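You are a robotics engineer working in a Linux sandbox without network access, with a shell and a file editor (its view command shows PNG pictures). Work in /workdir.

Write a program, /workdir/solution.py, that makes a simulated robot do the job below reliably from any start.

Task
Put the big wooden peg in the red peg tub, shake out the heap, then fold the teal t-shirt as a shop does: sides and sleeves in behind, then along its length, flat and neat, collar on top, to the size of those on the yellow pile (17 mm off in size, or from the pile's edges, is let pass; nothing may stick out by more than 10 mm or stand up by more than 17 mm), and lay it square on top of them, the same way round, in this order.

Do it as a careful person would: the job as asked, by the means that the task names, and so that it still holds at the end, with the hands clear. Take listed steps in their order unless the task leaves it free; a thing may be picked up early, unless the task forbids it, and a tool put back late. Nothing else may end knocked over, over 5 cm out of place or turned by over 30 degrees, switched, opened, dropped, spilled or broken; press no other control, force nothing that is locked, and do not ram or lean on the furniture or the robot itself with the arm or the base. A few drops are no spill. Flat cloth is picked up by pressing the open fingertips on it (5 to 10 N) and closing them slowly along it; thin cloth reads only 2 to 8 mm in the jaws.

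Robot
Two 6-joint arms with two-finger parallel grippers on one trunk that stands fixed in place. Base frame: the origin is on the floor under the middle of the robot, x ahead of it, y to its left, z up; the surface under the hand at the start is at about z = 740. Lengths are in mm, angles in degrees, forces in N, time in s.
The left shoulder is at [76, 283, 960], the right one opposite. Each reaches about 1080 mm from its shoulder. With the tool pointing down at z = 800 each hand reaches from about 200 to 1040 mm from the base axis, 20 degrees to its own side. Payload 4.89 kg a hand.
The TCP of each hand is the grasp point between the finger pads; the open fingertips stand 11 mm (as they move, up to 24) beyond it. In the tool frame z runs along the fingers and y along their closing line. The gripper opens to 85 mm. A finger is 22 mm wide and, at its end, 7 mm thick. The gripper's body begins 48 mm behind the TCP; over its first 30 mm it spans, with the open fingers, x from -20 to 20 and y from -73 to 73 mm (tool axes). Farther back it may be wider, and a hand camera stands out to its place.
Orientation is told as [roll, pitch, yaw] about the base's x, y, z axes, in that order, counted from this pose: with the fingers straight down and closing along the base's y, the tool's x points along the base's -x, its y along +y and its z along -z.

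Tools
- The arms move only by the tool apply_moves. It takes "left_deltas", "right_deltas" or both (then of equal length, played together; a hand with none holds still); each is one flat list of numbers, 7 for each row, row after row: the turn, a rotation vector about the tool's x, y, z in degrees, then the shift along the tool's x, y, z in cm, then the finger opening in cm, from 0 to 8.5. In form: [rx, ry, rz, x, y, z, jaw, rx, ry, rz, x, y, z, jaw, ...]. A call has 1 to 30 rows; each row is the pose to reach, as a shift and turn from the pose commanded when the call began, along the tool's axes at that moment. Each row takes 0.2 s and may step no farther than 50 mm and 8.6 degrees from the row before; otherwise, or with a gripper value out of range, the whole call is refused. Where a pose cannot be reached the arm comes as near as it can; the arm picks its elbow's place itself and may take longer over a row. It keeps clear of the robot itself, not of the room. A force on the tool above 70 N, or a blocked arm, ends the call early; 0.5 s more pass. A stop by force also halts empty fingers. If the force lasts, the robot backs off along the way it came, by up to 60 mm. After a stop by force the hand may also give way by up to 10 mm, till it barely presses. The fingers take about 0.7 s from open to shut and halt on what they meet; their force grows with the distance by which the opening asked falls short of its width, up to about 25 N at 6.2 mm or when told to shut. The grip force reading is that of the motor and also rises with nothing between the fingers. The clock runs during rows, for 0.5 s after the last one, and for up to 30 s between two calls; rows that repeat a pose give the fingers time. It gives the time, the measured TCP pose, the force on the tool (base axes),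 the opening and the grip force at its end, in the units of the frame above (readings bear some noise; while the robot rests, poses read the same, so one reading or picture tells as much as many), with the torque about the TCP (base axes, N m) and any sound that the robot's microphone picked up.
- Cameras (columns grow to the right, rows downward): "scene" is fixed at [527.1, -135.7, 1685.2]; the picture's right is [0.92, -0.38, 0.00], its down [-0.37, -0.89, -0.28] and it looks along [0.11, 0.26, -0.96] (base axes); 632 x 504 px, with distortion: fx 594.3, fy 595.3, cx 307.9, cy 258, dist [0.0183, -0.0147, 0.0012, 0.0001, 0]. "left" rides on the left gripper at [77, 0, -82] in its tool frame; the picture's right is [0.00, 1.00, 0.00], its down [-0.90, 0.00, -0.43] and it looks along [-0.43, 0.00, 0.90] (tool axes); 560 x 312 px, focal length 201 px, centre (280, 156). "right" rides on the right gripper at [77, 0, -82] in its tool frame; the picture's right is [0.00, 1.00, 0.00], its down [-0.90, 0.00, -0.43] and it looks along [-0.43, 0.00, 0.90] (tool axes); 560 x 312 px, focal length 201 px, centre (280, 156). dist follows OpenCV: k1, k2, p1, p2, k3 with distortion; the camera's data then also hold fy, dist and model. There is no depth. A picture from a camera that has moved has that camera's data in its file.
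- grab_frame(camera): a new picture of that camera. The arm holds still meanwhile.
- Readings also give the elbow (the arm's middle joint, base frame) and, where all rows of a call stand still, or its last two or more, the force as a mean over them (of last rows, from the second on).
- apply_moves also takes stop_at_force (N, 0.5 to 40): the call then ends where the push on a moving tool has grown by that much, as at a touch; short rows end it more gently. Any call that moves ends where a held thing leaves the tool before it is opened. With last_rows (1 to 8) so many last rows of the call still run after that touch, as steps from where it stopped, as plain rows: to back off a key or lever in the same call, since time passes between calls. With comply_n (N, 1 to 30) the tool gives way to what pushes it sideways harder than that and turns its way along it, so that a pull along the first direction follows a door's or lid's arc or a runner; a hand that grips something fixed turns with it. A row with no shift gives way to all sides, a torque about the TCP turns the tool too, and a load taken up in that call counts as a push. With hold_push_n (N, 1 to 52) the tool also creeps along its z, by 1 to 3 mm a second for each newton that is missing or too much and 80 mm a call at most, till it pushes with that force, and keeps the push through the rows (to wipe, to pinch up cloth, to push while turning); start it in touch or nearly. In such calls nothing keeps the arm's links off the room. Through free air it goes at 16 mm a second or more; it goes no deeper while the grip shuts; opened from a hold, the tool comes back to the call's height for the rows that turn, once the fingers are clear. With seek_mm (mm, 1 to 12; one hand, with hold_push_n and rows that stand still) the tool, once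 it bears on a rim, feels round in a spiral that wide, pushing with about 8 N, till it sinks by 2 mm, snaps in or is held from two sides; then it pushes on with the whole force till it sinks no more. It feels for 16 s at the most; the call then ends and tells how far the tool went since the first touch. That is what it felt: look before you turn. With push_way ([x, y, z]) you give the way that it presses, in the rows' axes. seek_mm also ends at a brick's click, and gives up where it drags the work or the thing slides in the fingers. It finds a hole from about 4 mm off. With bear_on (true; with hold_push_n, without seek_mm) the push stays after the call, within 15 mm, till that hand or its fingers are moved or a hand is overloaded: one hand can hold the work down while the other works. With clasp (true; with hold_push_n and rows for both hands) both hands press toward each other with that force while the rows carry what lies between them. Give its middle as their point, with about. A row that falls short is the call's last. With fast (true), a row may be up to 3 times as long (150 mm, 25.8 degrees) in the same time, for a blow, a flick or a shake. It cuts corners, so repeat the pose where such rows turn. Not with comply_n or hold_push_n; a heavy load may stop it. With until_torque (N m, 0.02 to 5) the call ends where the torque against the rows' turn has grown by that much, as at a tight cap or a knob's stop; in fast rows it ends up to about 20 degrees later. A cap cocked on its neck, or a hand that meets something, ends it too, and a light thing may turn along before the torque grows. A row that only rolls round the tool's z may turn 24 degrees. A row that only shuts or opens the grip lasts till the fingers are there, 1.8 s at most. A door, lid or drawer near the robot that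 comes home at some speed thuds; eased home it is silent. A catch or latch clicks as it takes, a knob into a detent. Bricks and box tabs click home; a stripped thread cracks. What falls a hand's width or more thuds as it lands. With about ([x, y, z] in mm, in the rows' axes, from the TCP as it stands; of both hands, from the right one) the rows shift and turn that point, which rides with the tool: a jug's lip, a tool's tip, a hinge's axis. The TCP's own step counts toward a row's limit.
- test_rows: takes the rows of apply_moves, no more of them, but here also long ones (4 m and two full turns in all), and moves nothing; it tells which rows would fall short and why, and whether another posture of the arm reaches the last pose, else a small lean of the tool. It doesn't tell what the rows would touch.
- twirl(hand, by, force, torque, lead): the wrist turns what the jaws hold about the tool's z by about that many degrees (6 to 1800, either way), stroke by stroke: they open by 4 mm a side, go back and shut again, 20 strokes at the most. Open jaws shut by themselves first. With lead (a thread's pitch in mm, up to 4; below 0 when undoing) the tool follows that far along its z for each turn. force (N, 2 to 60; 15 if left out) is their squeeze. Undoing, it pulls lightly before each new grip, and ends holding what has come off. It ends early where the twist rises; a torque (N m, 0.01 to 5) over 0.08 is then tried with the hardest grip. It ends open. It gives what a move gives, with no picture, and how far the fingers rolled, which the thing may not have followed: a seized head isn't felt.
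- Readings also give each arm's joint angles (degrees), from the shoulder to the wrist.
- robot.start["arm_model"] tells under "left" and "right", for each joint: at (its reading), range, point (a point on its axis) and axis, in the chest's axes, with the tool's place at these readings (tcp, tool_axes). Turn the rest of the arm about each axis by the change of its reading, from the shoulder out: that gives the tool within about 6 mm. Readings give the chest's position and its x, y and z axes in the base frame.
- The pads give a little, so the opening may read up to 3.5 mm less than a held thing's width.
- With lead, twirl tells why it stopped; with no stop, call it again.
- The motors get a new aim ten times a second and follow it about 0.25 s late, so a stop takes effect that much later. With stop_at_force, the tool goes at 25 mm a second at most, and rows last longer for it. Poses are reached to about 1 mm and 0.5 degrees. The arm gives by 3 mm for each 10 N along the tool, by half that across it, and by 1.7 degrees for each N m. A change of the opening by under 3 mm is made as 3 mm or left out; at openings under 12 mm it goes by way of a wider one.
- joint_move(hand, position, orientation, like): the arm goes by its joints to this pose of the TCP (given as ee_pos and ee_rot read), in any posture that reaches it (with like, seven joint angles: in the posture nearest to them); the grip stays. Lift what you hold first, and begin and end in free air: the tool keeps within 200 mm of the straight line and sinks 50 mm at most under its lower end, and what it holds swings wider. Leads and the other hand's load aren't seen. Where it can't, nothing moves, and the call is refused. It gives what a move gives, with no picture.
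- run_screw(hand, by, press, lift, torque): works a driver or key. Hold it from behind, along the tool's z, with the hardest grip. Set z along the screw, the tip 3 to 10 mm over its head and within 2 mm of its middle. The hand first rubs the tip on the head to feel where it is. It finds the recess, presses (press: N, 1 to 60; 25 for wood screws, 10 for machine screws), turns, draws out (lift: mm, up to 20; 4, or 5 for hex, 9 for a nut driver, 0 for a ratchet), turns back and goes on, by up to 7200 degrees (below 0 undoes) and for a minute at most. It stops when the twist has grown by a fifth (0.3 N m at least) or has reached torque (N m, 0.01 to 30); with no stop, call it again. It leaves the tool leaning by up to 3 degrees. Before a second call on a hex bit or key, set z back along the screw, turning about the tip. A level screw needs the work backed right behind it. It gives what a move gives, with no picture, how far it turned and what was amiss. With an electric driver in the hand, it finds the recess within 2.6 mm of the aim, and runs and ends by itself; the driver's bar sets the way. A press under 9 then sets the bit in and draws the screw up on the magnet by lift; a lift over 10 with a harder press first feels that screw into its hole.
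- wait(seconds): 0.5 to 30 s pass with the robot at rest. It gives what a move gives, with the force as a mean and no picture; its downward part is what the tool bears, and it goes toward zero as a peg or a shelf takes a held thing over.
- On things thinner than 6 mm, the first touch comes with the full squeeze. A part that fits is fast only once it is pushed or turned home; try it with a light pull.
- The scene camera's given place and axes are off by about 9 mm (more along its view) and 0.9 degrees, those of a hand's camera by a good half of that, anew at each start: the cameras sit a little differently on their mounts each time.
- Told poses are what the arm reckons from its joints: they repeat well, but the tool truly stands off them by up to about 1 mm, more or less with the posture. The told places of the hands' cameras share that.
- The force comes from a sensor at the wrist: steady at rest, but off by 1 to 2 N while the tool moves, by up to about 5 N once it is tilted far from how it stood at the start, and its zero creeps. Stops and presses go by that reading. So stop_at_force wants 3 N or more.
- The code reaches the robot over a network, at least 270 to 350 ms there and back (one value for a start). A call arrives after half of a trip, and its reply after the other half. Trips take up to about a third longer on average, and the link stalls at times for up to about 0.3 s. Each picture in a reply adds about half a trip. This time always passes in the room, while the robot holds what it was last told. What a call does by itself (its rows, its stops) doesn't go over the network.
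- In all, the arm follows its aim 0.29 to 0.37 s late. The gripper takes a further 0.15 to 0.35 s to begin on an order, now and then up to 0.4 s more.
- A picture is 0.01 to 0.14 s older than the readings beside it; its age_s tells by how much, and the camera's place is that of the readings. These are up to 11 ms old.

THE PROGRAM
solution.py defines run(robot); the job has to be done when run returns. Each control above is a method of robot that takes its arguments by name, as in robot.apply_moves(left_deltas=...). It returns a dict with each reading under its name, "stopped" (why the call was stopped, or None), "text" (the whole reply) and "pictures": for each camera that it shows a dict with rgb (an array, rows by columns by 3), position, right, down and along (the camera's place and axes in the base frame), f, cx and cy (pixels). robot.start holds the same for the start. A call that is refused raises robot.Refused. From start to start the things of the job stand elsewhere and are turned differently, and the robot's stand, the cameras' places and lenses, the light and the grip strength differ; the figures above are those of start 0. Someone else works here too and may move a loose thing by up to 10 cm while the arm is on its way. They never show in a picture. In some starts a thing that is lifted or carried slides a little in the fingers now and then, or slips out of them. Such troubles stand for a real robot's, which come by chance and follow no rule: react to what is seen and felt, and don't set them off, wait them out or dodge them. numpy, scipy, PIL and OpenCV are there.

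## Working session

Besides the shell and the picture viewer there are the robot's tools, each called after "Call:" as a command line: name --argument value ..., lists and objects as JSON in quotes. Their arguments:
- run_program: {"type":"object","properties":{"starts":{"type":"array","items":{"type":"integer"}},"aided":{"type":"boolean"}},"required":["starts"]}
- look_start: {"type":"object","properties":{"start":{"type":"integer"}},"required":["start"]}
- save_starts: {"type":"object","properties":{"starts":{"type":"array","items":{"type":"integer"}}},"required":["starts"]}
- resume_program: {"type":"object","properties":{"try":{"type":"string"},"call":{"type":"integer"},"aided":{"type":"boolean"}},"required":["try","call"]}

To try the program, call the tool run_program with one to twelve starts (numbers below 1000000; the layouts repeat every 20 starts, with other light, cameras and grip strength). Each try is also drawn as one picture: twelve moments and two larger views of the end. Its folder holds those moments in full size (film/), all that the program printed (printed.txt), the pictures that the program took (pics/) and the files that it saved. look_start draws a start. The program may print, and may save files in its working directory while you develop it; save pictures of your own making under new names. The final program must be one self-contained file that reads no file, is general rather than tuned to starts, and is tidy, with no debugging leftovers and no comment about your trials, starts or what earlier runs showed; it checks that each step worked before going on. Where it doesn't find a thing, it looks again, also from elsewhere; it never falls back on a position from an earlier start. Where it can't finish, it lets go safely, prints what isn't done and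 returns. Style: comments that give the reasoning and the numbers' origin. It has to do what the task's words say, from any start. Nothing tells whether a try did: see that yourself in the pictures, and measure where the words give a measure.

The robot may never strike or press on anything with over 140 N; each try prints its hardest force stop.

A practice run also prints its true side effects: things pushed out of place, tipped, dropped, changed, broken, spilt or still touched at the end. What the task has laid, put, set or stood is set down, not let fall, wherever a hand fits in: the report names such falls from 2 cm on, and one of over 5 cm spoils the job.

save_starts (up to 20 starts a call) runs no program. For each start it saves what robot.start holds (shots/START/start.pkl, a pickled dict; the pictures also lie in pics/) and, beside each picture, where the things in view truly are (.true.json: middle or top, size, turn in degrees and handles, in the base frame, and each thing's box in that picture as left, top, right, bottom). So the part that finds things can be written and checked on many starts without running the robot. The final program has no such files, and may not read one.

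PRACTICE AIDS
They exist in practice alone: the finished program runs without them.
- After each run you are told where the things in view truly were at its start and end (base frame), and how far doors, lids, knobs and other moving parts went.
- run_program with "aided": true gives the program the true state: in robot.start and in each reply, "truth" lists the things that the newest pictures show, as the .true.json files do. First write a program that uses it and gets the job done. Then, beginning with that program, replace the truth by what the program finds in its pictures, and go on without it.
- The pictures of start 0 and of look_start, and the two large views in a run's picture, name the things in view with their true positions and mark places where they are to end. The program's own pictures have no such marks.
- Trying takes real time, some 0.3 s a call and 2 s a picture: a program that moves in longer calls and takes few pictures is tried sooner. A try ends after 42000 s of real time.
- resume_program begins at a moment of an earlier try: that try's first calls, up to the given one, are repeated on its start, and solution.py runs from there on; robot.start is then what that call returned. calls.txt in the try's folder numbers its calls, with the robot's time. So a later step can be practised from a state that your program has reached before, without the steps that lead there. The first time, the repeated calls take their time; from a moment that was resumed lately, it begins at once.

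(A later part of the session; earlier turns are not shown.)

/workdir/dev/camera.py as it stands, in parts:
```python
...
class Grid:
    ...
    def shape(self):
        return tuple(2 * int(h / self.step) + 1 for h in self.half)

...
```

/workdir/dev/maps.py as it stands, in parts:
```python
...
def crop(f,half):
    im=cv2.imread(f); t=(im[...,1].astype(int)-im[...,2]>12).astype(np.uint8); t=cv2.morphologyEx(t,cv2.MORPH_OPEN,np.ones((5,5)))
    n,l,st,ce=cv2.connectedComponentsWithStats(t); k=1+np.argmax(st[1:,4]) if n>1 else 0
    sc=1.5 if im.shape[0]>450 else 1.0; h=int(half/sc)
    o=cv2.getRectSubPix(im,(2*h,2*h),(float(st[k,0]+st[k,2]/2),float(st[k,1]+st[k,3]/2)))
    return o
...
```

Call:
run_program --starts '[241,242,243,244,245,247,249,250,251,253,254,256]' --aided true

```text
start 241: the program ran to its end; ended at 313 s after 141 calls; force stops 0; side effects: none; picture: runs/019_start241/film.png
truly, at the start (base frame, mm): big wooden peg middle [571.0, 235.0, 748.0], turned 60.0 degrees; tub top [700.0, 423.0, 744.0], turned -68.0 degrees; teal t-shirt middle [709.0, 2.0, 772.0], its own corners (two of the hem, then the upper outer ends) [[705.0, 81.0, 741.0], [713.0, 9.0, 741.0], [611.0, -47.0, 741.0], [786.0, 57.0, 741.0]], the middle of its top edge [687.0, -82.0, 745.0], 20% lying open; red peg tub middle [700.0, 423.0, 760.0], turned -68.0 degrees; folded yellow t-shirt middle [683.0, -363.0, 781.0], turned -100.0 degrees; folded yellow t-shirt middle [677.0, -368.0, 760.0], turned -103.0 degrees; airing board middle [681.0, -367.0, 745.0], turned -102.0 degrees
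truly, at the end (base frame, mm): big wooden peg middle [700.0, 425.0, 752.0], turned 22.0 degrees; tub top [701.0, 425.0, 744.0], turned -69.0 degrees; teal t-shirt middle [688.0, -425.0, 807.0], its own corners (two of the hem, then the upper outer ends) [[779.0, -345.0, 800.0], [746.0, -425.0, 798.0], [795.0, -362.0, 800.0], [664.0, -521.0, 757.0]], the middle of its top edge [691.0, -494.0, 766.0], 24% lying open; folded yellow t-shirt middle [683.0, -363.0, 781.0], turned -100.0 degrees; folded yellow t-shirt middle [677.0, -368.0, 760.0], turned -103.0 degrees; airing board middle [681.0, -367.0, 745.0], turned -102.0 degrees; red peg tub middle [701.0, 425.0, 760.0], turned -69.0 degrees

start 242: the program ran to its end; ended at 317 s after 141 calls; force stops 0; side effects: none; picture: runs/019_start242/film.png
truly, at the start (base frame, mm): big wooden peg middle [476.0, 229.0, 748.0], turned -119.0 degrees; tub top [551.0, 404.0, 744.0], turned -89.0 degrees; teal t-shirt middle [609.0, 2.0, 772.0], its own corners (two of the hem, then the upper outer ends) [[605.0, 81.0, 741.0], [613.0, 9.0, 741.0], [511.0, -48.0, 741.0], [686.0, 57.0, 741.0]], the middle of its top edge [587.0, -82.0, 745.0], 20% lying open; red peg tub middle [551.0, 404.0, 760.0], turned -89.0 degrees; folded yellow t-shirt middle [555.0, -330.0, 781.0], turned -77.0 degrees; folded yellow t-shirt middle [551.0, -337.0, 760.0], turned -79.0 degrees; airing board middle [555.0, -335.0, 745.0], turned -78.0 degrees
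truly, at the end (base frame, mm): big wooden peg middle [549.0, 404.0, 752.0], turned -180.0 degrees; tub top [551.0, 404.0, 744.0], turned -89.0 degrees; teal t-shirt middle [542.0, -327.0, 805.0], its own corners (two of the hem, then the upper outer ends) [[628.0, -285.0, 800.0], [642.0, -347.0, 801.0], [545.0, -321.0, 808.0], [553.0, -371.0, 799.0]], the middle of its top edge [642.0, -304.0, 793.0], 27% lying open; folded yellow t-shirt middle [555.0, -330.0, 781.0], turned -77.0 degrees; folded yellow t-shirt middle [551.0, -337.0, 760.0], turned -79.0 degrees; red peg tub middle [551.0, 404.0, 760.0], turned -89.0 degrees; airing board middle [555.0, -335.0, 745.0], turned -78.0 degrees

start 243: the program ran to its end; ended at 330 s after 147 calls; force stops 0; side effects: none; picture: runs/019_start243/film.png
truly, at the start (base frame, mm): big wooden peg middle [420.0, 135.0, 748.0], turned -65.0 degrees; tub top [453.0, 322.0, 744.0], turned -95.0 degrees; teal t-shirt middle [541.0, -92.0, 772.0], its own corners (two of the hem, then the upper outer ends) [[545.0, -171.0, 741.0], [536.0, -99.0, 741.0], [639.0, -43.0, 741.0], [464.0, -147.0, 741.0]], the middle of its top edge [563.0, -8.0, 745.0], 20% lying open; red peg tub middle [453.0, 322.0, 760.0], turned -95.0 degrees
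truly, at the end (base frame, mm): big wooden peg middle [455.0, 322.0, 752.0], turned -5.0 degrees; tub top [453.0, 322.0, 744.0], turned -95.0 degrees; teal t-shirt middle [545.0, -484.0, 804.0], its own corners (two of the hem, then the upper outer ends) [[647.0, -414.0, 806.0], [622.0, -546.0, 800.0], [573.0, -436.0, 800.0], [541.0, -505.0, 796.0]], the middle of its top edge [653.0, -537.0, 793.0], 29% lying open; red peg tub middle [453.0, 322.0, 760.0], turned -95.0 degrees; folded yellow t-shirt middle [558.0, -485.0, 781.0], turned -107.0 degrees; folded yellow t-shirt middle [550.0, -488.0, 760.0], turned -109.0 degrees; airing board middle [554.0, -488.0, 745.0], turned -108.0 degrees

start 244: the program ran to its end; ended at 238 s after 106 calls; force stops 0; side effects: none; picture: runs/019_start244/film.png
truly, at the start (base frame, mm): big wooden peg middle [591.0, 243.0, 748.0], turned -85.0 degrees; tub top [667.0, 390.0, 744.0], turned -107.0 degrees; teal t-shirt middle [741.0, 8.0, 772.0], its own corners (two of the hem, then the upper outer ends) [[745.0, -71.0, 741.0], [737.0, 1.0, 741.0], [839.0, 57.0, 741.0], [664.0, -47.0, 741.0]], the middle of its top edge [763.0, 92.0, 745.0], 20% lying open; red peg tub middle [667.0, 390.0, 760.0], turned -107.0 degrees; folded yellow t-shirt middle [785.0, -275.0, 781.0], turned -65.0 degrees; folded yellow t-shirt middle [783.0, -282.0, 760.0], turned -68.0 degrees; airing board middle [786.0, -280.0, 745.0], turned -66.0 degrees
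truly, at the end (base frame, mm): big wooden peg middle [670.0, 389.0, 752.0], turned -17.0 degrees; tub top [667.0, 390.0, 744.0], turned -107.0 degrees; teal t-shirt middle [656.0, 82.0, 753.0], its own corners (two of the hem, then the upper outer ends) [[572.0, 123.0, 761.0], [567.0, 57.0, 763.0], [642.0, 123.0, 757.0], [627.0, 37.0, 755.0]], the middle of its top edge [538.0, 84.0, 742.0], 27% lying open; red peg tub middle [667.0, 390.0, 760.0], turned -107.0 degrees; folded yellow t-shirt middle [786.0, -275.0, 781.0], turned -65.0 degrees; folded yellow t-shirt middle [783.0, -282.0, 760.0], turned -68.0 degrees
Not done: fold the shirt and lay it on the pile (row 16 steps farther than a row can; nothing moved).

start 245: the program ran to its end; ended at 322 s after 141 calls; force stops 0; side effects: none; picture: runs/019_start245/film.png
truly, at the start (base frame, mm): big wooden peg middle [634.0, 290.0, 748.0], turned -114.0 degrees; tub top [712.0, 475.0, 744.0], turned -101.0 degrees; teal t-shirt middle [759.0, 52.0, 772.0], its own corners (two of the hem, then the upper outer ends) [[755.0, 131.0, 741.0], [763.0, 59.0, 741.0], [661.0, 2.0, 741.0], [836.0, 107.0, 741.0]], the middle of its top edge [737.0, -32.0, 745.0], 20% lying open; red peg tub middle [712.0, 475.0, 760.0], turned -101.0 degrees; folded yellow t-shirt middle [725.0, -249.0, 781.0], turned -65.0 degrees; folded yellow t-shirt middle [722.0, -256.0, 760.0], turned -67.0 degrees; airing board middle [726.0, -254.0, 745.0], turned -66.0 degrees
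truly, at the end (base frame, mm): big wooden peg middle [711.0, 476.0, 752.0], turned 169.0 degrees; tub top [712.0, 475.0, 744.0], turned -101.0 degrees; teal t-shirt middle [722.0, -263.0, 803.0], its own corners (two of the hem, then the upper outer ends) [[792.0, -170.0, 801.0], [825.0, -248.0, 800.0], [697.0, -214.0, 804.0], [767.0, -301.0, 802.0]], the middle of its top edge [810.0, -219.0, 798.0], 28% lying open; folded yellow t-shirt middle [725.0, -249.0, 781.0], turned -65.0 degrees; folded yellow t-shirt middle [722.0, -256.0, 760.0], turned -67.0 degrees; airing board middle [726.0, -254.0, 745.0], turned -66.0 degrees; red peg tub middle [712.0, 475.0, 760.0], turned -101.0 degrees

start 247: the program ran to its end; ended at 317 s after 140 calls; force stops 1, the hardest at 70 N; side effects: none; picture: runs/019_start247/film.png
truly, at the start (base frame, mm): big wooden peg middle [577.0, 138.0, 748.0], turned -91.0 degrees; tub top [721.0, 334.0, 744.0], turned -87.0 degrees; teal t-shirt middle [691.0, -92.0, 772.0], its own corners (two of the hem, then the upper outer ends) [[695.0, -171.0, 741.0], [686.0, -99.0, 741.0], [789.0, -43.0, 741.0], [614.0, -147.0, 741.0]], the middle of its top edge [713.0, -8.0, 745.0], 20% lying open; red peg tub middle [721.0, 334.0, 760.0], turned -87.0 degrees; folded yellow t-shirt middle [673.0, -409.0, 781.0], turned -92.0 degrees; folded yellow t-shirt middle [668.0, -414.0, 760.0], turned -94.0 degrees; airing board middle [672.0, -414.0, 745.0], turned -93.0 degrees
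truly, at the end (base frame, mm): big wooden peg middle [721.0, 334.0, 752.0], turned -176.0 degrees; tub top [721.0, 334.0, 744.0], turned -87.0 degrees; teal t-shirt middle [661.0, -454.0, 808.0], its own corners (two of the hem, then the upper outer ends) [[759.0, -392.0, 797.0], [749.0, -469.0, 799.0], [711.0, -358.0, 816.0], [643.0, -560.0, 741.0]], the middle of its top edge [703.0, -513.0, 804.0], 22% lying open; folded yellow t-shirt middle [674.0, -410.0, 781.0], turned -92.0 degrees; folded yellow t-shirt middle [668.0, -415.0, 760.0], turned -95.0 degrees; airing board middle [672.0, -414.0, 745.0], turned -93.0 degrees; red peg tub middle [721.0, 334.0, 760.0], turned -87.0 degrees

start 249: the program ran to its end; ended at 330 s after 153 calls; force stops 0; side effects: none; picture: runs/019_start249/film.png
truly, at the start (base frame, mm): big wooden peg middle [511.0, 241.0, 748.0], turned -89.0 degrees; tub top [671.0, 413.0, 744.0], turned -77.0 degrees; teal t-shirt middle [641.0, 8.0, 772.0], its own corners (two of the hem, then the upper outer ends) [[645.0, -71.0, 741.0], [637.0, 1.0, 741.0], [739.0, 57.0, 741.0], [564.0, -47.0, 741.0]], the middle of its top edge [663.0, 92.0, 745.0], 20% lying open; red peg tub middle [671.0, 413.0, 760.0], turned -77.0 degrees
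truly, at the end (base frame, mm): big wooden peg middle [671.0, 413.0, 752.0], turned 14.0 degrees; teal t-shirt middle [662.0, -257.0, 805.0], its own corners (two of the hem, then the upper outer ends) [[762.0, -212.0, 796.0], [712.0, -267.0, 799.0], [646.0, -221.0, 801.0], [672.0, -285.0, 800.0]], the middle of its top edge [766.0, -271.0, 795.0], 26% lying open; folded yellow t-shirt middle [677.0, -264.0, 781.0], turned -92.0 degrees; folded yellow t-shirt middle [671.0, -269.0, 760.0], turned -95.0 degrees; red peg tub middle [671.0, 413.0, 760.0], turned -77.0 degrees; airing board middle [675.0, -268.0, 745.0], turned -93.0 degrees

start 250: the program ran to its end; ended at 307 s after 141 calls; force stops 0; side effects: none; picture: runs/019_start250/film.png
truly, at the start (base frame, mm): big wooden peg middle [537.0, 317.0, 748.0], turned 47.0 degrees; tub top [606.0, 442.0, 744.0], turned -103.0 degrees; teal t-shirt middle [659.0, 52.0, 772.0], its own corners (two of the hem, then the upper outer ends) [[655.0, 131.0, 741.0], [663.0, 59.0, 741.0], [561.0, 2.0, 741.0], [736.0, 107.0, 741.0]], the middle of its top edge [637.0, -32.0, 745.0], 20% lying open; red peg tub middle [606.0, 442.0, 760.0], turned -103.0 degrees; folded yellow t-shirt middle [638.0, -216.0, 781.0], turned -88.0 degrees; folded yellow t-shirt middle [633.0, -222.0, 760.0], turned -91.0 degrees; airing board middle [637.0, -221.0, 745.0], turned -89.0 degrees
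truly, at the end (base frame, mm): big wooden peg middle [608.0, 443.0, 752.0], turned -14.0 degrees; teal t-shirt middle [630.0, -210.0, 806.0], its own corners (two of the hem, then the upper outer ends) [[729.0, -187.0, 796.0], [700.0, -222.0, 802.0], [668.0, -200.0, 806.0], [656.0, -264.0, 800.0]], the middle of its top edge [734.0, -196.0, 803.0], 25% lying open; folded yellow t-shirt middle [638.0, -217.0, 781.0], turned -88.0 degrees; folded yellow t-shirt middle [633.0, -223.0, 760.0], turned -91.0 degrees; red peg tub middle [607.0, 444.0, 760.0], turned -104.0 degrees; airing board middle [637.0, -221.0, 745.0], turned -89.0 degrees

start 251: the program ran to its end; ended at 262 s after 118 calls; force stops 0; side effects: none; picture: runs/019_start251/film.png
truly, at the start (base frame, mm): big wooden peg middle [390.0, 191.0, 748.0], turned 130.0 degrees; tub top [500.0, 391.0, 744.0], turned -84.0 degrees; teal t-shirt middle [541.0, 8.0, 772.0], its own corners (two of the hem, then the upper outer ends) [[545.0, -71.0, 741.0], [537.0, 1.0, 741.0], [639.0, 57.0, 741.0], [464.0, -47.0, 741.0]], the middle of its top edge [563.0, 92.0, 745.0], 20% lying open; red peg tub middle [500.0, 391.0, 760.0], turned -84.0 degrees; folded yellow t-shirt middle [581.0, -279.0, 781.0], turned -87.0 degrees; folded yellow t-shirt middle [576.0, -285.0, 760.0], turned -90.0 degrees; airing board middle [580.0, -284.0, 745.0], turned -88.0 degrees
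truly, at the end (base frame, mm): big wooden peg middle [500.0, 391.0, 752.0], turned -174.0 degrees; tub top [499.0, 391.0, 744.0], turned -83.0 degrees; teal t-shirt middle [579.0, 83.0, 753.0], its own corners (two of the hem, then the upper outer ends) [[493.0, 102.0, 758.0], [486.0, 69.0, 764.0], [557.0, 84.0, 756.0], [533.0, 41.0, 751.0]], the middle of its top edge [456.0, 70.0, 742.0], 27% lying open; folded yellow t-shirt middle [581.0, -279.0, 781.0], turned -87.0 degrees; red peg tub middle [499.0, 391.0, 760.0], turned -83.0 degrees; folded yellow t-shirt middle [576.0, -285.0, 760.0], turned -90.0 degrees; airing board middle [580.0, -284.0, 745.0], turned -88.0 degrees
Not done: fold the shirt and lay it on the pile (row 16 steps farther than a row can; nothing moved).

start 253: the program ran to its end; ended at 322 s after 140 calls; force stops 0; side effects: none; picture: runs/019_start253/film.png
truly, at the start (base frame, mm): big wooden peg middle [465.0, 67.0, 748.0], turned -97.0 degrees; tub top [576.0, 265.0, 744.0], turned -59.0 degrees; teal t-shirt middle [609.0, -148.0, 772.0], its own corners (two of the hem, then the upper outer ends) [[605.0, -69.0, 741.0], [613.0, -141.0, 741.0], [511.0, -198.0, 741.0], [686.0, -93.0, 741.0]], the middle of its top edge [587.0, -232.0, 745.0], 20% lying open; red peg tub middle [576.0, 265.0, 760.0], turned -59.0 degrees; folded yellow t-shirt middle [610.0, -442.0, 781.0], turned -109.0 degrees; folded yellow t-shirt middle [603.0, -446.0, 760.0], turned -111.0 degrees; airing board middle [607.0, -446.0, 745.0], turned -110.0 degrees
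truly, at the end (base frame, mm): big wooden peg middle [574.0, 264.0, 752.0], turned -149.0 degrees; tub top [576.0, 265.0, 744.0], turned -59.0 degrees; teal t-shirt middle [607.0, -423.0, 806.0], its own corners (two of the hem, then the upper outer ends) [[707.0, -426.0, 801.0], [662.0, -503.0, 802.0], [687.0, -446.0, 819.0], [613.0, -502.0, 803.0]], the middle of its top edge [726.0, -423.0, 802.0], 27% lying open; folded yellow t-shirt middle [611.0, -442.0, 781.0], turned -109.0 degrees; red peg tub middle [576.0, 265.0, 760.0], turned -59.0 degrees; folded yellow t-shirt middle [603.0, -446.0, 760.0], turned -111.0 degrees; airing board middle [607.0, -446.0, 745.0], turned -110.0 degrees

start 254: the program ran to its end; ended at 307 s after 141 calls; force stops 0; side effects: none; picture: runs/019_start254/film.png
truly, at the start (base frame, mm): big wooden peg middle [518.0, 192.0, 748.0], turned -127.0 degrees; tub top [624.0, 407.0, 744.0], turned -82.0 degrees; teal t-shirt middle [659.0, 2.0, 772.0], its own corners (two of the hem, then the upper outer ends) [[655.0, 81.0, 741.0], [663.0, 9.0, 741.0], [561.0, -48.0, 741.0], [736.0, 57.0, 741.0]], the middle of its top edge [637.0, -82.0, 745.0], 20% lying open; folded yellow t-shirt middle [630.0, -255.0, 781.0], turned -98.0 degrees; red peg tub middle [624.0, 407.0, 760.0], turned -82.0 degrees; folded yellow t-shirt middle [624.0, -261.0, 760.0], turned -101.0 degrees; airing board middle [628.0, -260.0, 745.0], turned -99.0 degrees
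truly, at the end (base frame, mm): big wooden peg middle [620.0, 407.0, 752.0], turned -171.0 degrees; tub top [624.0, 407.0, 744.0], turned -82.0 degrees; teal t-shirt middle [628.0, -248.0, 806.0], its own corners (two of the hem, then the upper outer ends) [[725.0, -231.0, 796.0], [725.0, -309.0, 799.0], [621.0, -238.0, 802.0], [657.0, -220.0, 804.0]], the middle of its top edge [721.0, -263.0, 793.0], 26% lying open; folded yellow t-shirt middle [631.0, -255.0, 781.0], turned -98.0 degrees; folded yellow t-shirt middle [625.0, -260.0, 760.0], turned -101.0 degrees; red peg tub middle [624.0, 407.0, 760.0], turned -82.0 degrees; airing board middle [629.0, -260.0, 745.0], turned -99.0 degrees

start 256: the program ran to its end; ended at 332 s after 147 calls; force stops 0; side effects: none; picture: runs/019_start256/film.png
truly, at the start (base frame, mm): big wooden peg middle [497.0, 289.0, 748.0], turned -69.0 degrees; tub top [646.0, 469.0, 744.0], turned -64.0 degrees; teal t-shirt middle [641.0, 58.0, 772.0], its own corners (two of the hem, then the upper outer ends) [[645.0, -21.0, 741.0], [637.0, 51.0, 741.0], [739.0, 107.0, 741.0], [564.0, 3.0, 741.0]], the middle of its top edge [663.0, 142.0, 745.0], 20% lying open; red peg tub middle [646.0, 469.0, 760.0], turned -64.0 degrees; folded yellow t-shirt middle [637.0, -271.0, 781.0], turned -71.0 degrees; folded yellow t-shirt middle [634.0, -278.0, 760.0], turned -74.0 degrees
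truly, at the end (base frame, mm): big wooden peg middle [648.0, 469.0, 752.0], turned -154.0 degrees; tub top [646.0, 469.0, 744.0], turned -64.0 degrees; teal t-shirt middle [628.0, -273.0, 804.0], its own corners (two of the hem, then the upper outer ends) [[704.0, -209.0, 795.0], [717.0, -274.0, 793.0], [622.0, -219.0, 806.0], [662.0, -298.0, 800.0]], the middle of its top edge [739.0, -237.0, 793.0], 28% lying open; folded yellow t-shirt middle [638.0, -270.0, 781.0], turned -71.0 degrees; folded yellow t-shirt middle [634.0, -278.0, 760.0], turned -74.0 degrees; airing board middle [637.0, -276.0, 745.0], turned -72.0 degrees; red peg tub middle [646.0, 469.0, 760.0], turned -64.0 degrees
```

```bash
cd /workdir; python3 dev/pk.py 019; for s in 241 242 243 245 247 249 250 253 254 256; do echo "$s $(grep -o 'RELEASE.*' runs/019_start$s/log.txt) $(grep wider runs/019_start$s/log.txt) gaps $(grep -B3 wider runs/019_start$s/log.txt | grep carried | tail -1 | grep -oE 'F\[[^]]*\] gap [0-9.]+' | tr '\n' ' ')"; done; python3 dev/hm.py 019 242,243,245,249,254,256 first >/dev/null; cp v/a.png v/b.png; python3 dev/hm.py 019 242,243,245,249,254,256; python3 -c "
import cv2,numpy as np
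cv2.imwrite('/workdir/v/a.png',np.vstack([cv2.imread('/workdir/v/b.png'),cv2.imread('/workdir/v/a.png')]))"
```

```text
241 strip top 36 top 51 hem u [30,39] neck 7 L [219,220,219] W [192,193,192,190,188,187] gaps [3.6,4.4] [6.8,7.2] h [9.3,9.4]
242 strip top 34 top 40 hem u [26,34] neck 19 L [226,229,229] W [183,187,189,189,188,189,188] gaps [2.7,5.1] [7.0,6.6] h [7.9,8.2]
243 strip top 32 top 42 hem u [56,34] neck 7 L [229,232,229] W [187,191,194,194,191,189,189] gaps [5.3,6.3] [8.2,5.9] h [7.5,8.0]
244 strip top 30 top 58 hem u [34,25] neck -5 L [216,212,204] W [180,184,183,185,183,183] gaps [3.2,5.2] [] h [8.0]
245 strip top 25 top 37 hem u [13,7] neck 2 L [216,214,205] W [189,192,192,193,194,186] gaps [2.6,3.3] [6.3,6.9] h [8.2,7.4]
247 strip top 37 top 40 hem u [40,44] neck 4 L [226,233,229] W [186,187,188,187,183,182,180] gaps [2.7,2.3] [7.1,6.7] h [8.1,8.2]
249 strip top 39 top 42 hem u [12,42] neck -5 L [211,211,208] W [192,194,192,193,188,187] gaps [2.3,3.7] [7.1,6.4] h [8.9,9.3]
250 strip top 33 top 58 hem u [10,37] neck -3 L [210,211,205] W [182,182,183,188,186,184] gaps [3.2,3.2] [6.8,6.8] h [9.7,10.0]
251 strip top 48 top 55 hem u [58,40] neck 7 L [229,238,232] W [184,188,189,188,185,183,182] gaps [4.8,6.0] [7.1] h [8.6,8.4]
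253 strip top 37 top 48 hem u [35,46] neck 8 L [229,232,230] W [187,187,188,189,188,189,186] gaps [3.2,4.9] [7.3,6.8] h [8.6,8.9]
254 strip top 44 top 59 hem u [6,4] neck -3 L [205,209,204] W [176,181,182,184,188,185] gaps [3.5,5.6] [6.4,6.7] h [8.8,7.9]
256 strip top 34 top 52 hem u [39,42] neck 6 L [226,231,229] W [180,184,185,184,183,181,178] gaps [5.5,4.8] [6.8,7.6] h [8.5,8.2]
241 RELEASE 16 2 0 0 wider 18.8 gaps F[-1.6, -3.1, 0.4] gap 6.5 F[-0.1, 2.3, -0.3] gap 7.2 
242 RELEASE 0 2 0 0 wider 10.4 gaps F[-3.1, -3.2, -0.1] gap 7.0 F[-1.2, 2.0, 0.4] gap 6.6 
243 RELEASE 0 4 10 1 wider 6.5 gaps F[0.2, -0.9, 1.9] gap 7.9 F[-1.0, 1.5, -2.0] gap 5.6 
245 RELEASE 0 3 0 1 wider 12.3 gaps F[1.9, -4.2, -1.7] gap 6.3 F[4.0, 3.0, -4.0] gap 6.9 
247 RELEASE 10 3 10 0 wider 9.6 gaps F[1.1, 0.4, 3.9] gap 6.7 F[-0.2, 1.5, -0.6] gap 6.3 
249 RELEASE 10 2 0 1 wider 11.7 gaps F[0.0, -1.4, 0.4] gap 7.1 F[-1.0, 3.7, -2.4] gap 4.8 
250 RELEASE 22 4 0 0 wider 17.8 gaps F[-3.1, -0.3, 0.8] gap 6.4 F[1.7, 4.0, -1.6] gap 6.8 
253 RELEASE 10 4 0 0 wider 20.7 gaps F[-0.2, -3.1, -2.4] gap 6.5 F[0.4, 3.9, 2.0] gap 6.8 
254 RELEASE 16 3 0 0 wider 21.0 gaps F[0.7, -4.3, -3.5] gap 6.1 F[-0.7, 4.1, -1.3] gap 6.7 
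256 RELEASE 16 3 10 1 wider 22.9 gaps F[1.3, -3.8, -2.1] gap 6.5 F[-3.8, 5.4, 3.2] gap 7.2 
242 pct 10/50/90/99 [16. 24. 33. 36.] true top 38.0
243 pct 10/50/90/99 [18. 28. 40. 57.] true top 45.0
245 pct 10/50/90/99 [14. 22. 33. 40.] true top 37.0
249 pct 10/50/90/99 [16. 22. 36. 40.] true top 41.0
254 pct 10/50/90/99 [20. 28. 34. 44.] true top 38.0
256 pct 10/50/90/99 [15. 24. 30. 36.] true top 39.0
```

View /workdir/v/a.png

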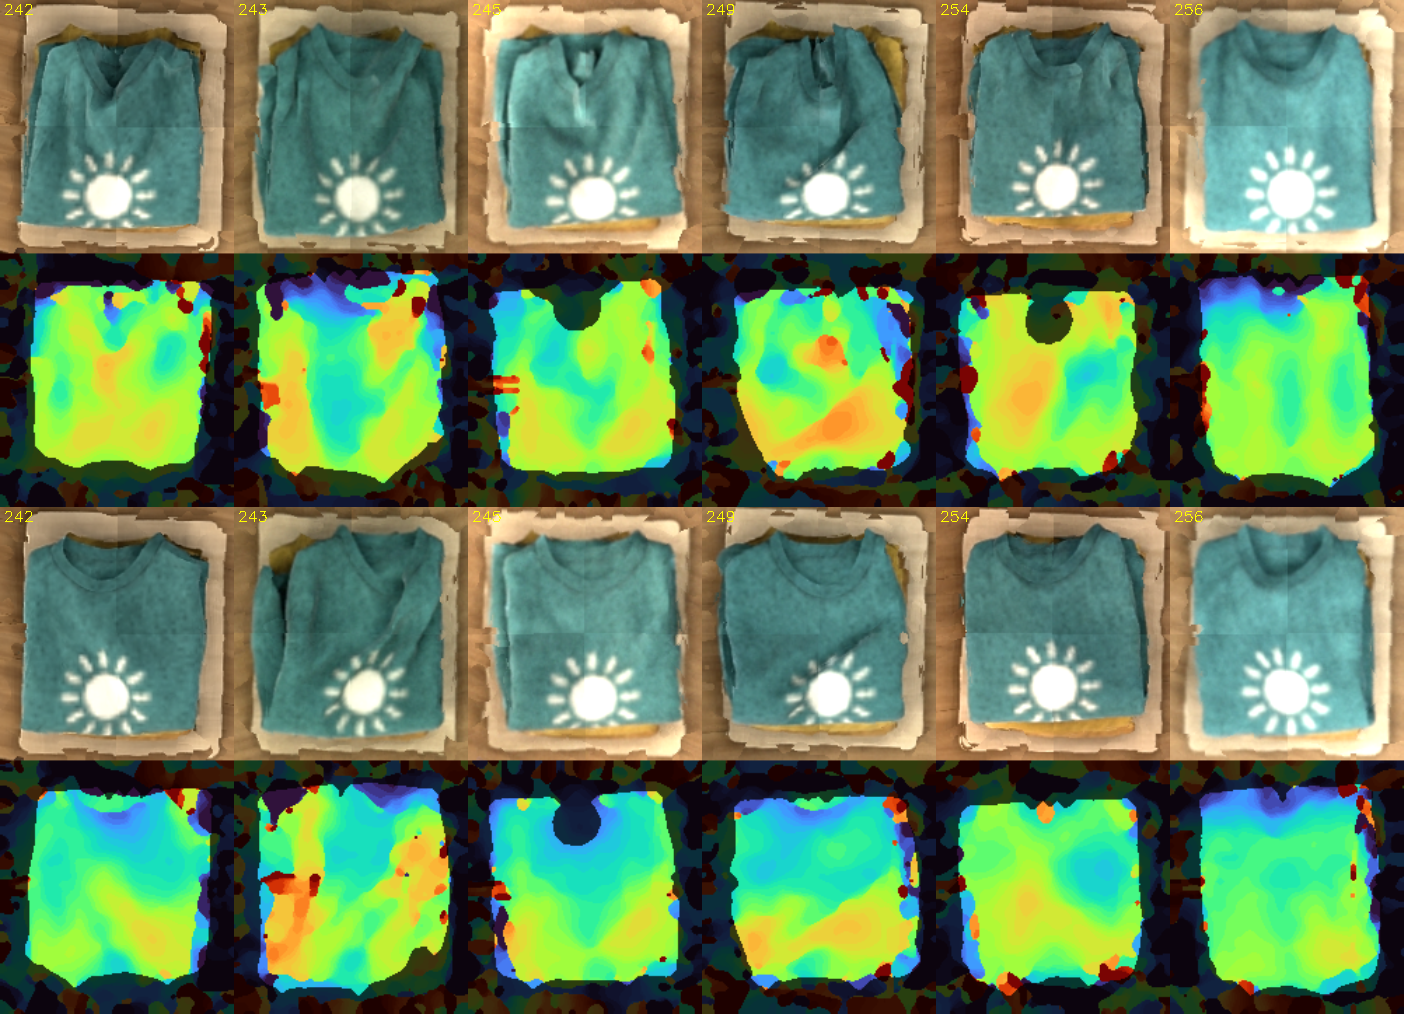

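```bash
cd /workdir; python3 - <<'E'
import sys,glob,cv2,numpy as np,os
sys.path.insert(0,'/workdir/dev')
from maps import crop
rows=[]
for s in (241,247,250,253,243,249):
    r=[]
    for k in ('sides','across'):
        f=sorted(glob.glob(f'/workdir/runs/019_start{s}/map*_{k}.png'))[-1]; r.append(cv2.resize(crop(f,230 if k=='sides' else 135),(200,200),interpolation=cv2.INTER_AREA if k=='sides' else cv2.INTER_CUBIC))
    for k in ('pinch_left','pinch_right','laid_left','laid_right'):
        im=cv2.imread(glob.glob(f'/workdir/runs/019_start{s}/[0-9]*_{k}.png')[0])[30:290,150:410]; r.append(cv2.resize(np.clip(im*(135/np.percentile(im[...,1],75)),0,255).astype(np.uint8),(200,200),interpolation=cv2.INTER_AREA))
    f=glob.glob(f'/workdir/runs/019_start{s}/map*_first.png')[0]; r.append(cv2.resize(crop(f,150),(200,200),interpolation=cv2.INTER_AREA))
    cv2.putText(r[0],str(s),(3,12),0,0.45,(0,255,255),1); rows.append(np.hstack(r))
cv2.imwrite('/workdir/v/a.png',np.vstack(rows))
E
for s in 241 247; do echo $s; awk '/== pile/{f=1} f' runs/019_start$s/log.txt | grep -vE "^ +[lr] |^look" | sed -E "s/array//g; s/; the commanded pose now.*\"\]//" | cut -c1-210; done
```

```text
241
== pile 225.3
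shoulders [('l', ([50., 82.]), -159, ([ 1., -3.])), ('r', ([ 55., -83.]), 161, ([1., 3.]))]
    carried t 254.7 w2878 | l [718, 155, 985] y-94 l[-4, -55] F[-1.8, -0.4, 0.0] gap 6.5 | r [709, 34, 985] y86 l[3, 53] F[-0.3, -0.2, -0.3] gap 6.8 clr 115
  not arrived: stopped in row 13 (right hand): the force on the tool changed by as much as was asked {'left': (([720., 180., 985.]), ([719., 176., 983.])), 'right': (([707.,   9., 985.]), ([707.,  14., 985.]))}
    carried t 258.3 w2998 | l [719, 176, 983] y-94 l[-4, -55] F[-1.6, -3.1, 0.4] gap 6.5 | r [707, 14, 985] y86 l[3, 53] F[-0.1, 2.3, -0.3] gap 7.2 clr 157
taut at 163
wider 18.8
    carried t 264.0 w3193 | l [553, -260, 985] y-100 l[-10, -52] F[-1.1, -1.6, 0.3] gap 6.5 | r [524, -415, 986] y80 l[8, 53] F[0.2, 1.3, 0.0] gap 6.8 clr 152
    carried t 268.6 w3367 | l [744, -292, 812] y-35 l[-16, -43] F[-2.0, -2.8, 0.4] gap 6.5 | r [716, -449, 812] y5 l[-3, 42] F[0.5, 3.5, -0.3] gap 7.2 clr -1000
== first 274.4
FIRST {'far': [104, 91, 93], 'near': [107, 112, 107], 'left': [89, 90, 90, 92, 95, 93, 93], 'right': [102, 102, 103, 102, 100, 97, 85], 'top': 831.0}
    smoothed t 295.3 w3718 | l [735, -298, 801] y-100 l[-5, -29] F[-3.4, -10.9, 6.3] gap 29.6 | r [710, -439, 801] y80 l[5, 30] F[3.1, 16.3, 12.2] gap 30.8 clr 129
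== check 297.2
FINAL {'far': [95, 117, 122], 'near': [-23, 69, 76], 'left': [-59, 12, 28, 43, 64, 79, 83], 'right': [94, 101, 142, 146, 151, 145, 138], 'top': 865.0}
247
== pile 231.3
shoulders [('l', ([55., 81.]), -165, ([ 1., -4.])), ('r', ([ 55., -81.]), 165, ([1., 4.]))]
    carried t 261.5 w2892 | l [679, 64, 996] y-90 l[1, -55] F[1.0, 2.7, 4.1] gap 6.7 | r [677, -54, 997] y90 l[1, 55] F[-0.4, -0.6, -1.0] gap 6.3 clr 112
  not arrived: stopped in row 9 (right hand): the force on the tool changed by as much as was asked {'left': (([679.,  88., 996.]), ([679.,  75., 996.])), 'right': (([677., -78., 997.]), ([676., -64., 997.]))}
    carried t 264.2 w2995 | l [679, 75, 996] y-90 l[1, -55] F[1.1, 0.4, 3.9] gap 6.7 | r [676, -64, 997] y90 l[1, 55] F[-0.2, 1.5, -0.6] gap 6.3 clr 134
taut at 140
wider 9.6
    carried t 269.7 w3202 | l [523, -336, 997] y-92 l[-2, -55] F[1.1, 2.3, 4.2] gap 6.7 | r [519, -472, 996] y88 l[1, 55] F[-0.3, 1.7, -0.2] gap 6.3 clr 131
    carried t 274.4 w3388 | l [728, -341, 811] y-17 l[-9, -43] F[-0.2, 0.1, 3.4] gap 6.7 | r [726, -476, 811] y13 l[-10, 40] F[-1.1, 1.9, 0.0] gap 6.3 clr 117
== first 280.3
FIRST {'far': [99, 99, 101], 'near': [114, 114, 112], 'left': [99, 96, 93, 93, 92, 87, 84], 'right': [88, 91, 95, 98, 99, 100, 97], 'top': 833.0}
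    smoothed t 300.2 w3780 | l [725, -336, 802] y-92 l[0, -30] F[-0.8, -8.5, 6.7] gap 30.0 | r [722, -479, 799] y88 l[1, 30] F[-3.3, 15.4, 14.1] gap 30.9 clr 129
== check 302.2
  not arrived: stopped in row 4 (right hand): the force on the tool passed its limit at 70 N (the readings are from after the stop); the commanded pose is now the measured one ["left joints allow a turn about t
FINAL {'far': [97, 76, 76], 'near': [124, 115, 115], 'left': [85, 90, 74, 95, 112, 110, 89], 'right': [83, 125, 148, 145, 140, 136, 101], 'top': 871.0}
```

View /workdir/v/a.png

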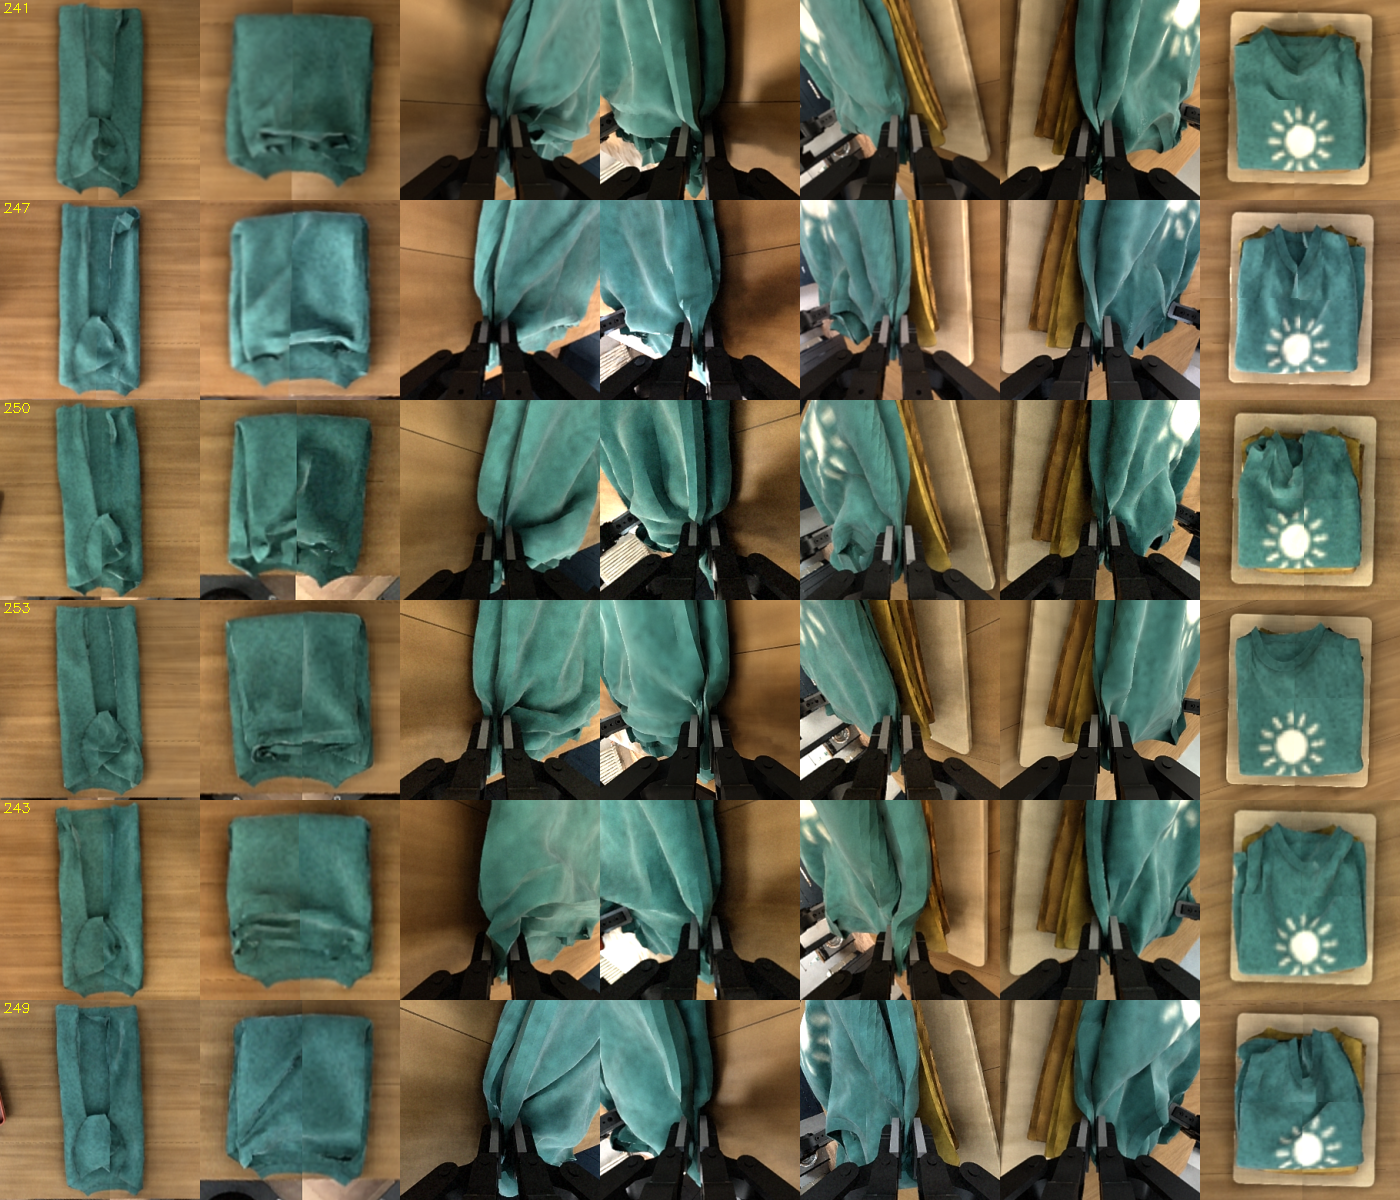

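```bash
cd /workdir; python3 - <<'E'
import sys,glob,cv2,numpy as np,os
T=[]
for s in (241,243,247,253,256,242,245,254):
    im=cv2.imread(sorted(glob.glob(f'/workdir/runs/019_start{s}/[0-9]*_packet_*.png'))[0])[10:190,230:440]; im=cv2.resize(np.clip(im*(125/np.percentile(im[...,1],75)),0,255).astype(np.uint8),None,fx=1.6,fy=1.6,interpolation=cv2.INTER_CUBIC); cv2.putText(im,str(s),(3,12),0,0.45,(0,255,255),1); T.append(im)
for f in sorted(glob.glob('/workdir/runs/019_start247/[0-9]*_check_*.png'))[:2]+sorted(glob.glob('/workdir/runs/019_start241/[0-9]*_check_*.png'))[:2]:
    T.append(cv2.resize(cv2.imread(f)[:,98:462],T[0].shape[1::-1]))
cv2.imwrite('/workdir/v/a.png',np.vstack([np.hstack(T[i:i+4]) for i in range(0,12,4)]))
E
grep "70 N" runs/019_start247/log.txt | cut -c150-700; grep -h smoothed runs/019_start*/log.txt | sed -E 's/ w[0-9]+//' | cut -c1-200
```

```text
se is now the measured one ["left joints allow a turn about the tool's z of: [120.0, -220.0]", "right joints allow a turn about the tool's z of: [290.0, -60.0]"] {'left': (array([520., 150., 970.]), array([ 689., -268.,  900.])), 'right': (array([ 582., -412.,  991.]), array([ 699., -454.,  898.]))}
    smoothed t 295.3 | l [735, -298, 801] y-100 l[-5, -29] F[-3.4, -10.9, 6.3] gap 29.6 | r [710, -439, 801] y80 l[5, 30] F[3.1, 16.3, 12.2] gap 30.8 clr 129
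    smoothed t 299.7 | l [576, -248, 802] y-76 l[7, -29] F[2.2, -13.7, 8.2] gap 30.4 | r [611, -388, 799] y104 l[-7, 29] F[-4.4, 13.8, 16.9] gap 30.4 clr 130
    smoothed t 311.5 | l [623, -433, 800] y-106 l[-7, -35] F[-6.4, -14.8, 11.9] gap 30.7 | r [586, -564, 798] y74 l[8, 29] F[0.6, 21.1, 21.1] gap 31.4 clr -1000
    smoothed t 305.7 | l [728, -169, 801] y-64 l[13, -27] F[7.8, -15.9, 12.4] gap 30.4 | r [790, -293, 799] y116 l[-13, 27] F[-7.5, 15.5, 14.5] gap 30.0 clr 124
    smoothed t 300.2 | l [725, -336, 802] y-92 l[0, -30] F[-0.8, -8.5, 6.7] gap 30.0 | r [722, -479, 799] y88 l[1, 30] F[-3.3, 15.4, 14.1] gap 30.9 clr 129
    smoothed t 315.5 | l [719, -193, 802] y-92 l[-1, -30] F[-0.4, -6.5, 10.3] gap 30.8 | r [714, -335, 798] y88 l[1, 30] F[-0.6, 12.4, 11.9] gap 30.8 clr 129
    smoothed t 289.2 | l [674, -143, 801] y-88 l[1, -30] F[-1.1, -11.0, 8.6] gap 29.6 | r [681, -283, 799] y92 l[-1, 30] F[0.2, 17.7, 15.6] gap 30.4 clr 126
    smoothed t 306.2 | l [671, -388, 801] y-108 l[-3, -33] F[-5.1, -16.0, 11.9] gap 30.5 | r [629, -521, 799] y72 l[9, 29] F[7.2, 20.3, 18.1] gap 30.0 clr 125
    smoothed t 289.9 | l [680, -191, 802] y-98 l[-4, -30] F[-2.1, -15.5, 12.8] gap 29.6 | r [660, -330, 800] y82 l[4, 30] F[1.7, 15.9, 15.3] gap 30.4 clr 126
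    smoothed t 314.9 | l [660, -190, 801] y-70 l[10, -28] F[7.2, -26.6, 10.0] gap 29.6 | r [708, -317, 799] y110 l[-10, 28] F[-14.1, 23.7, 19.5] gap 30.0 clr 122
```

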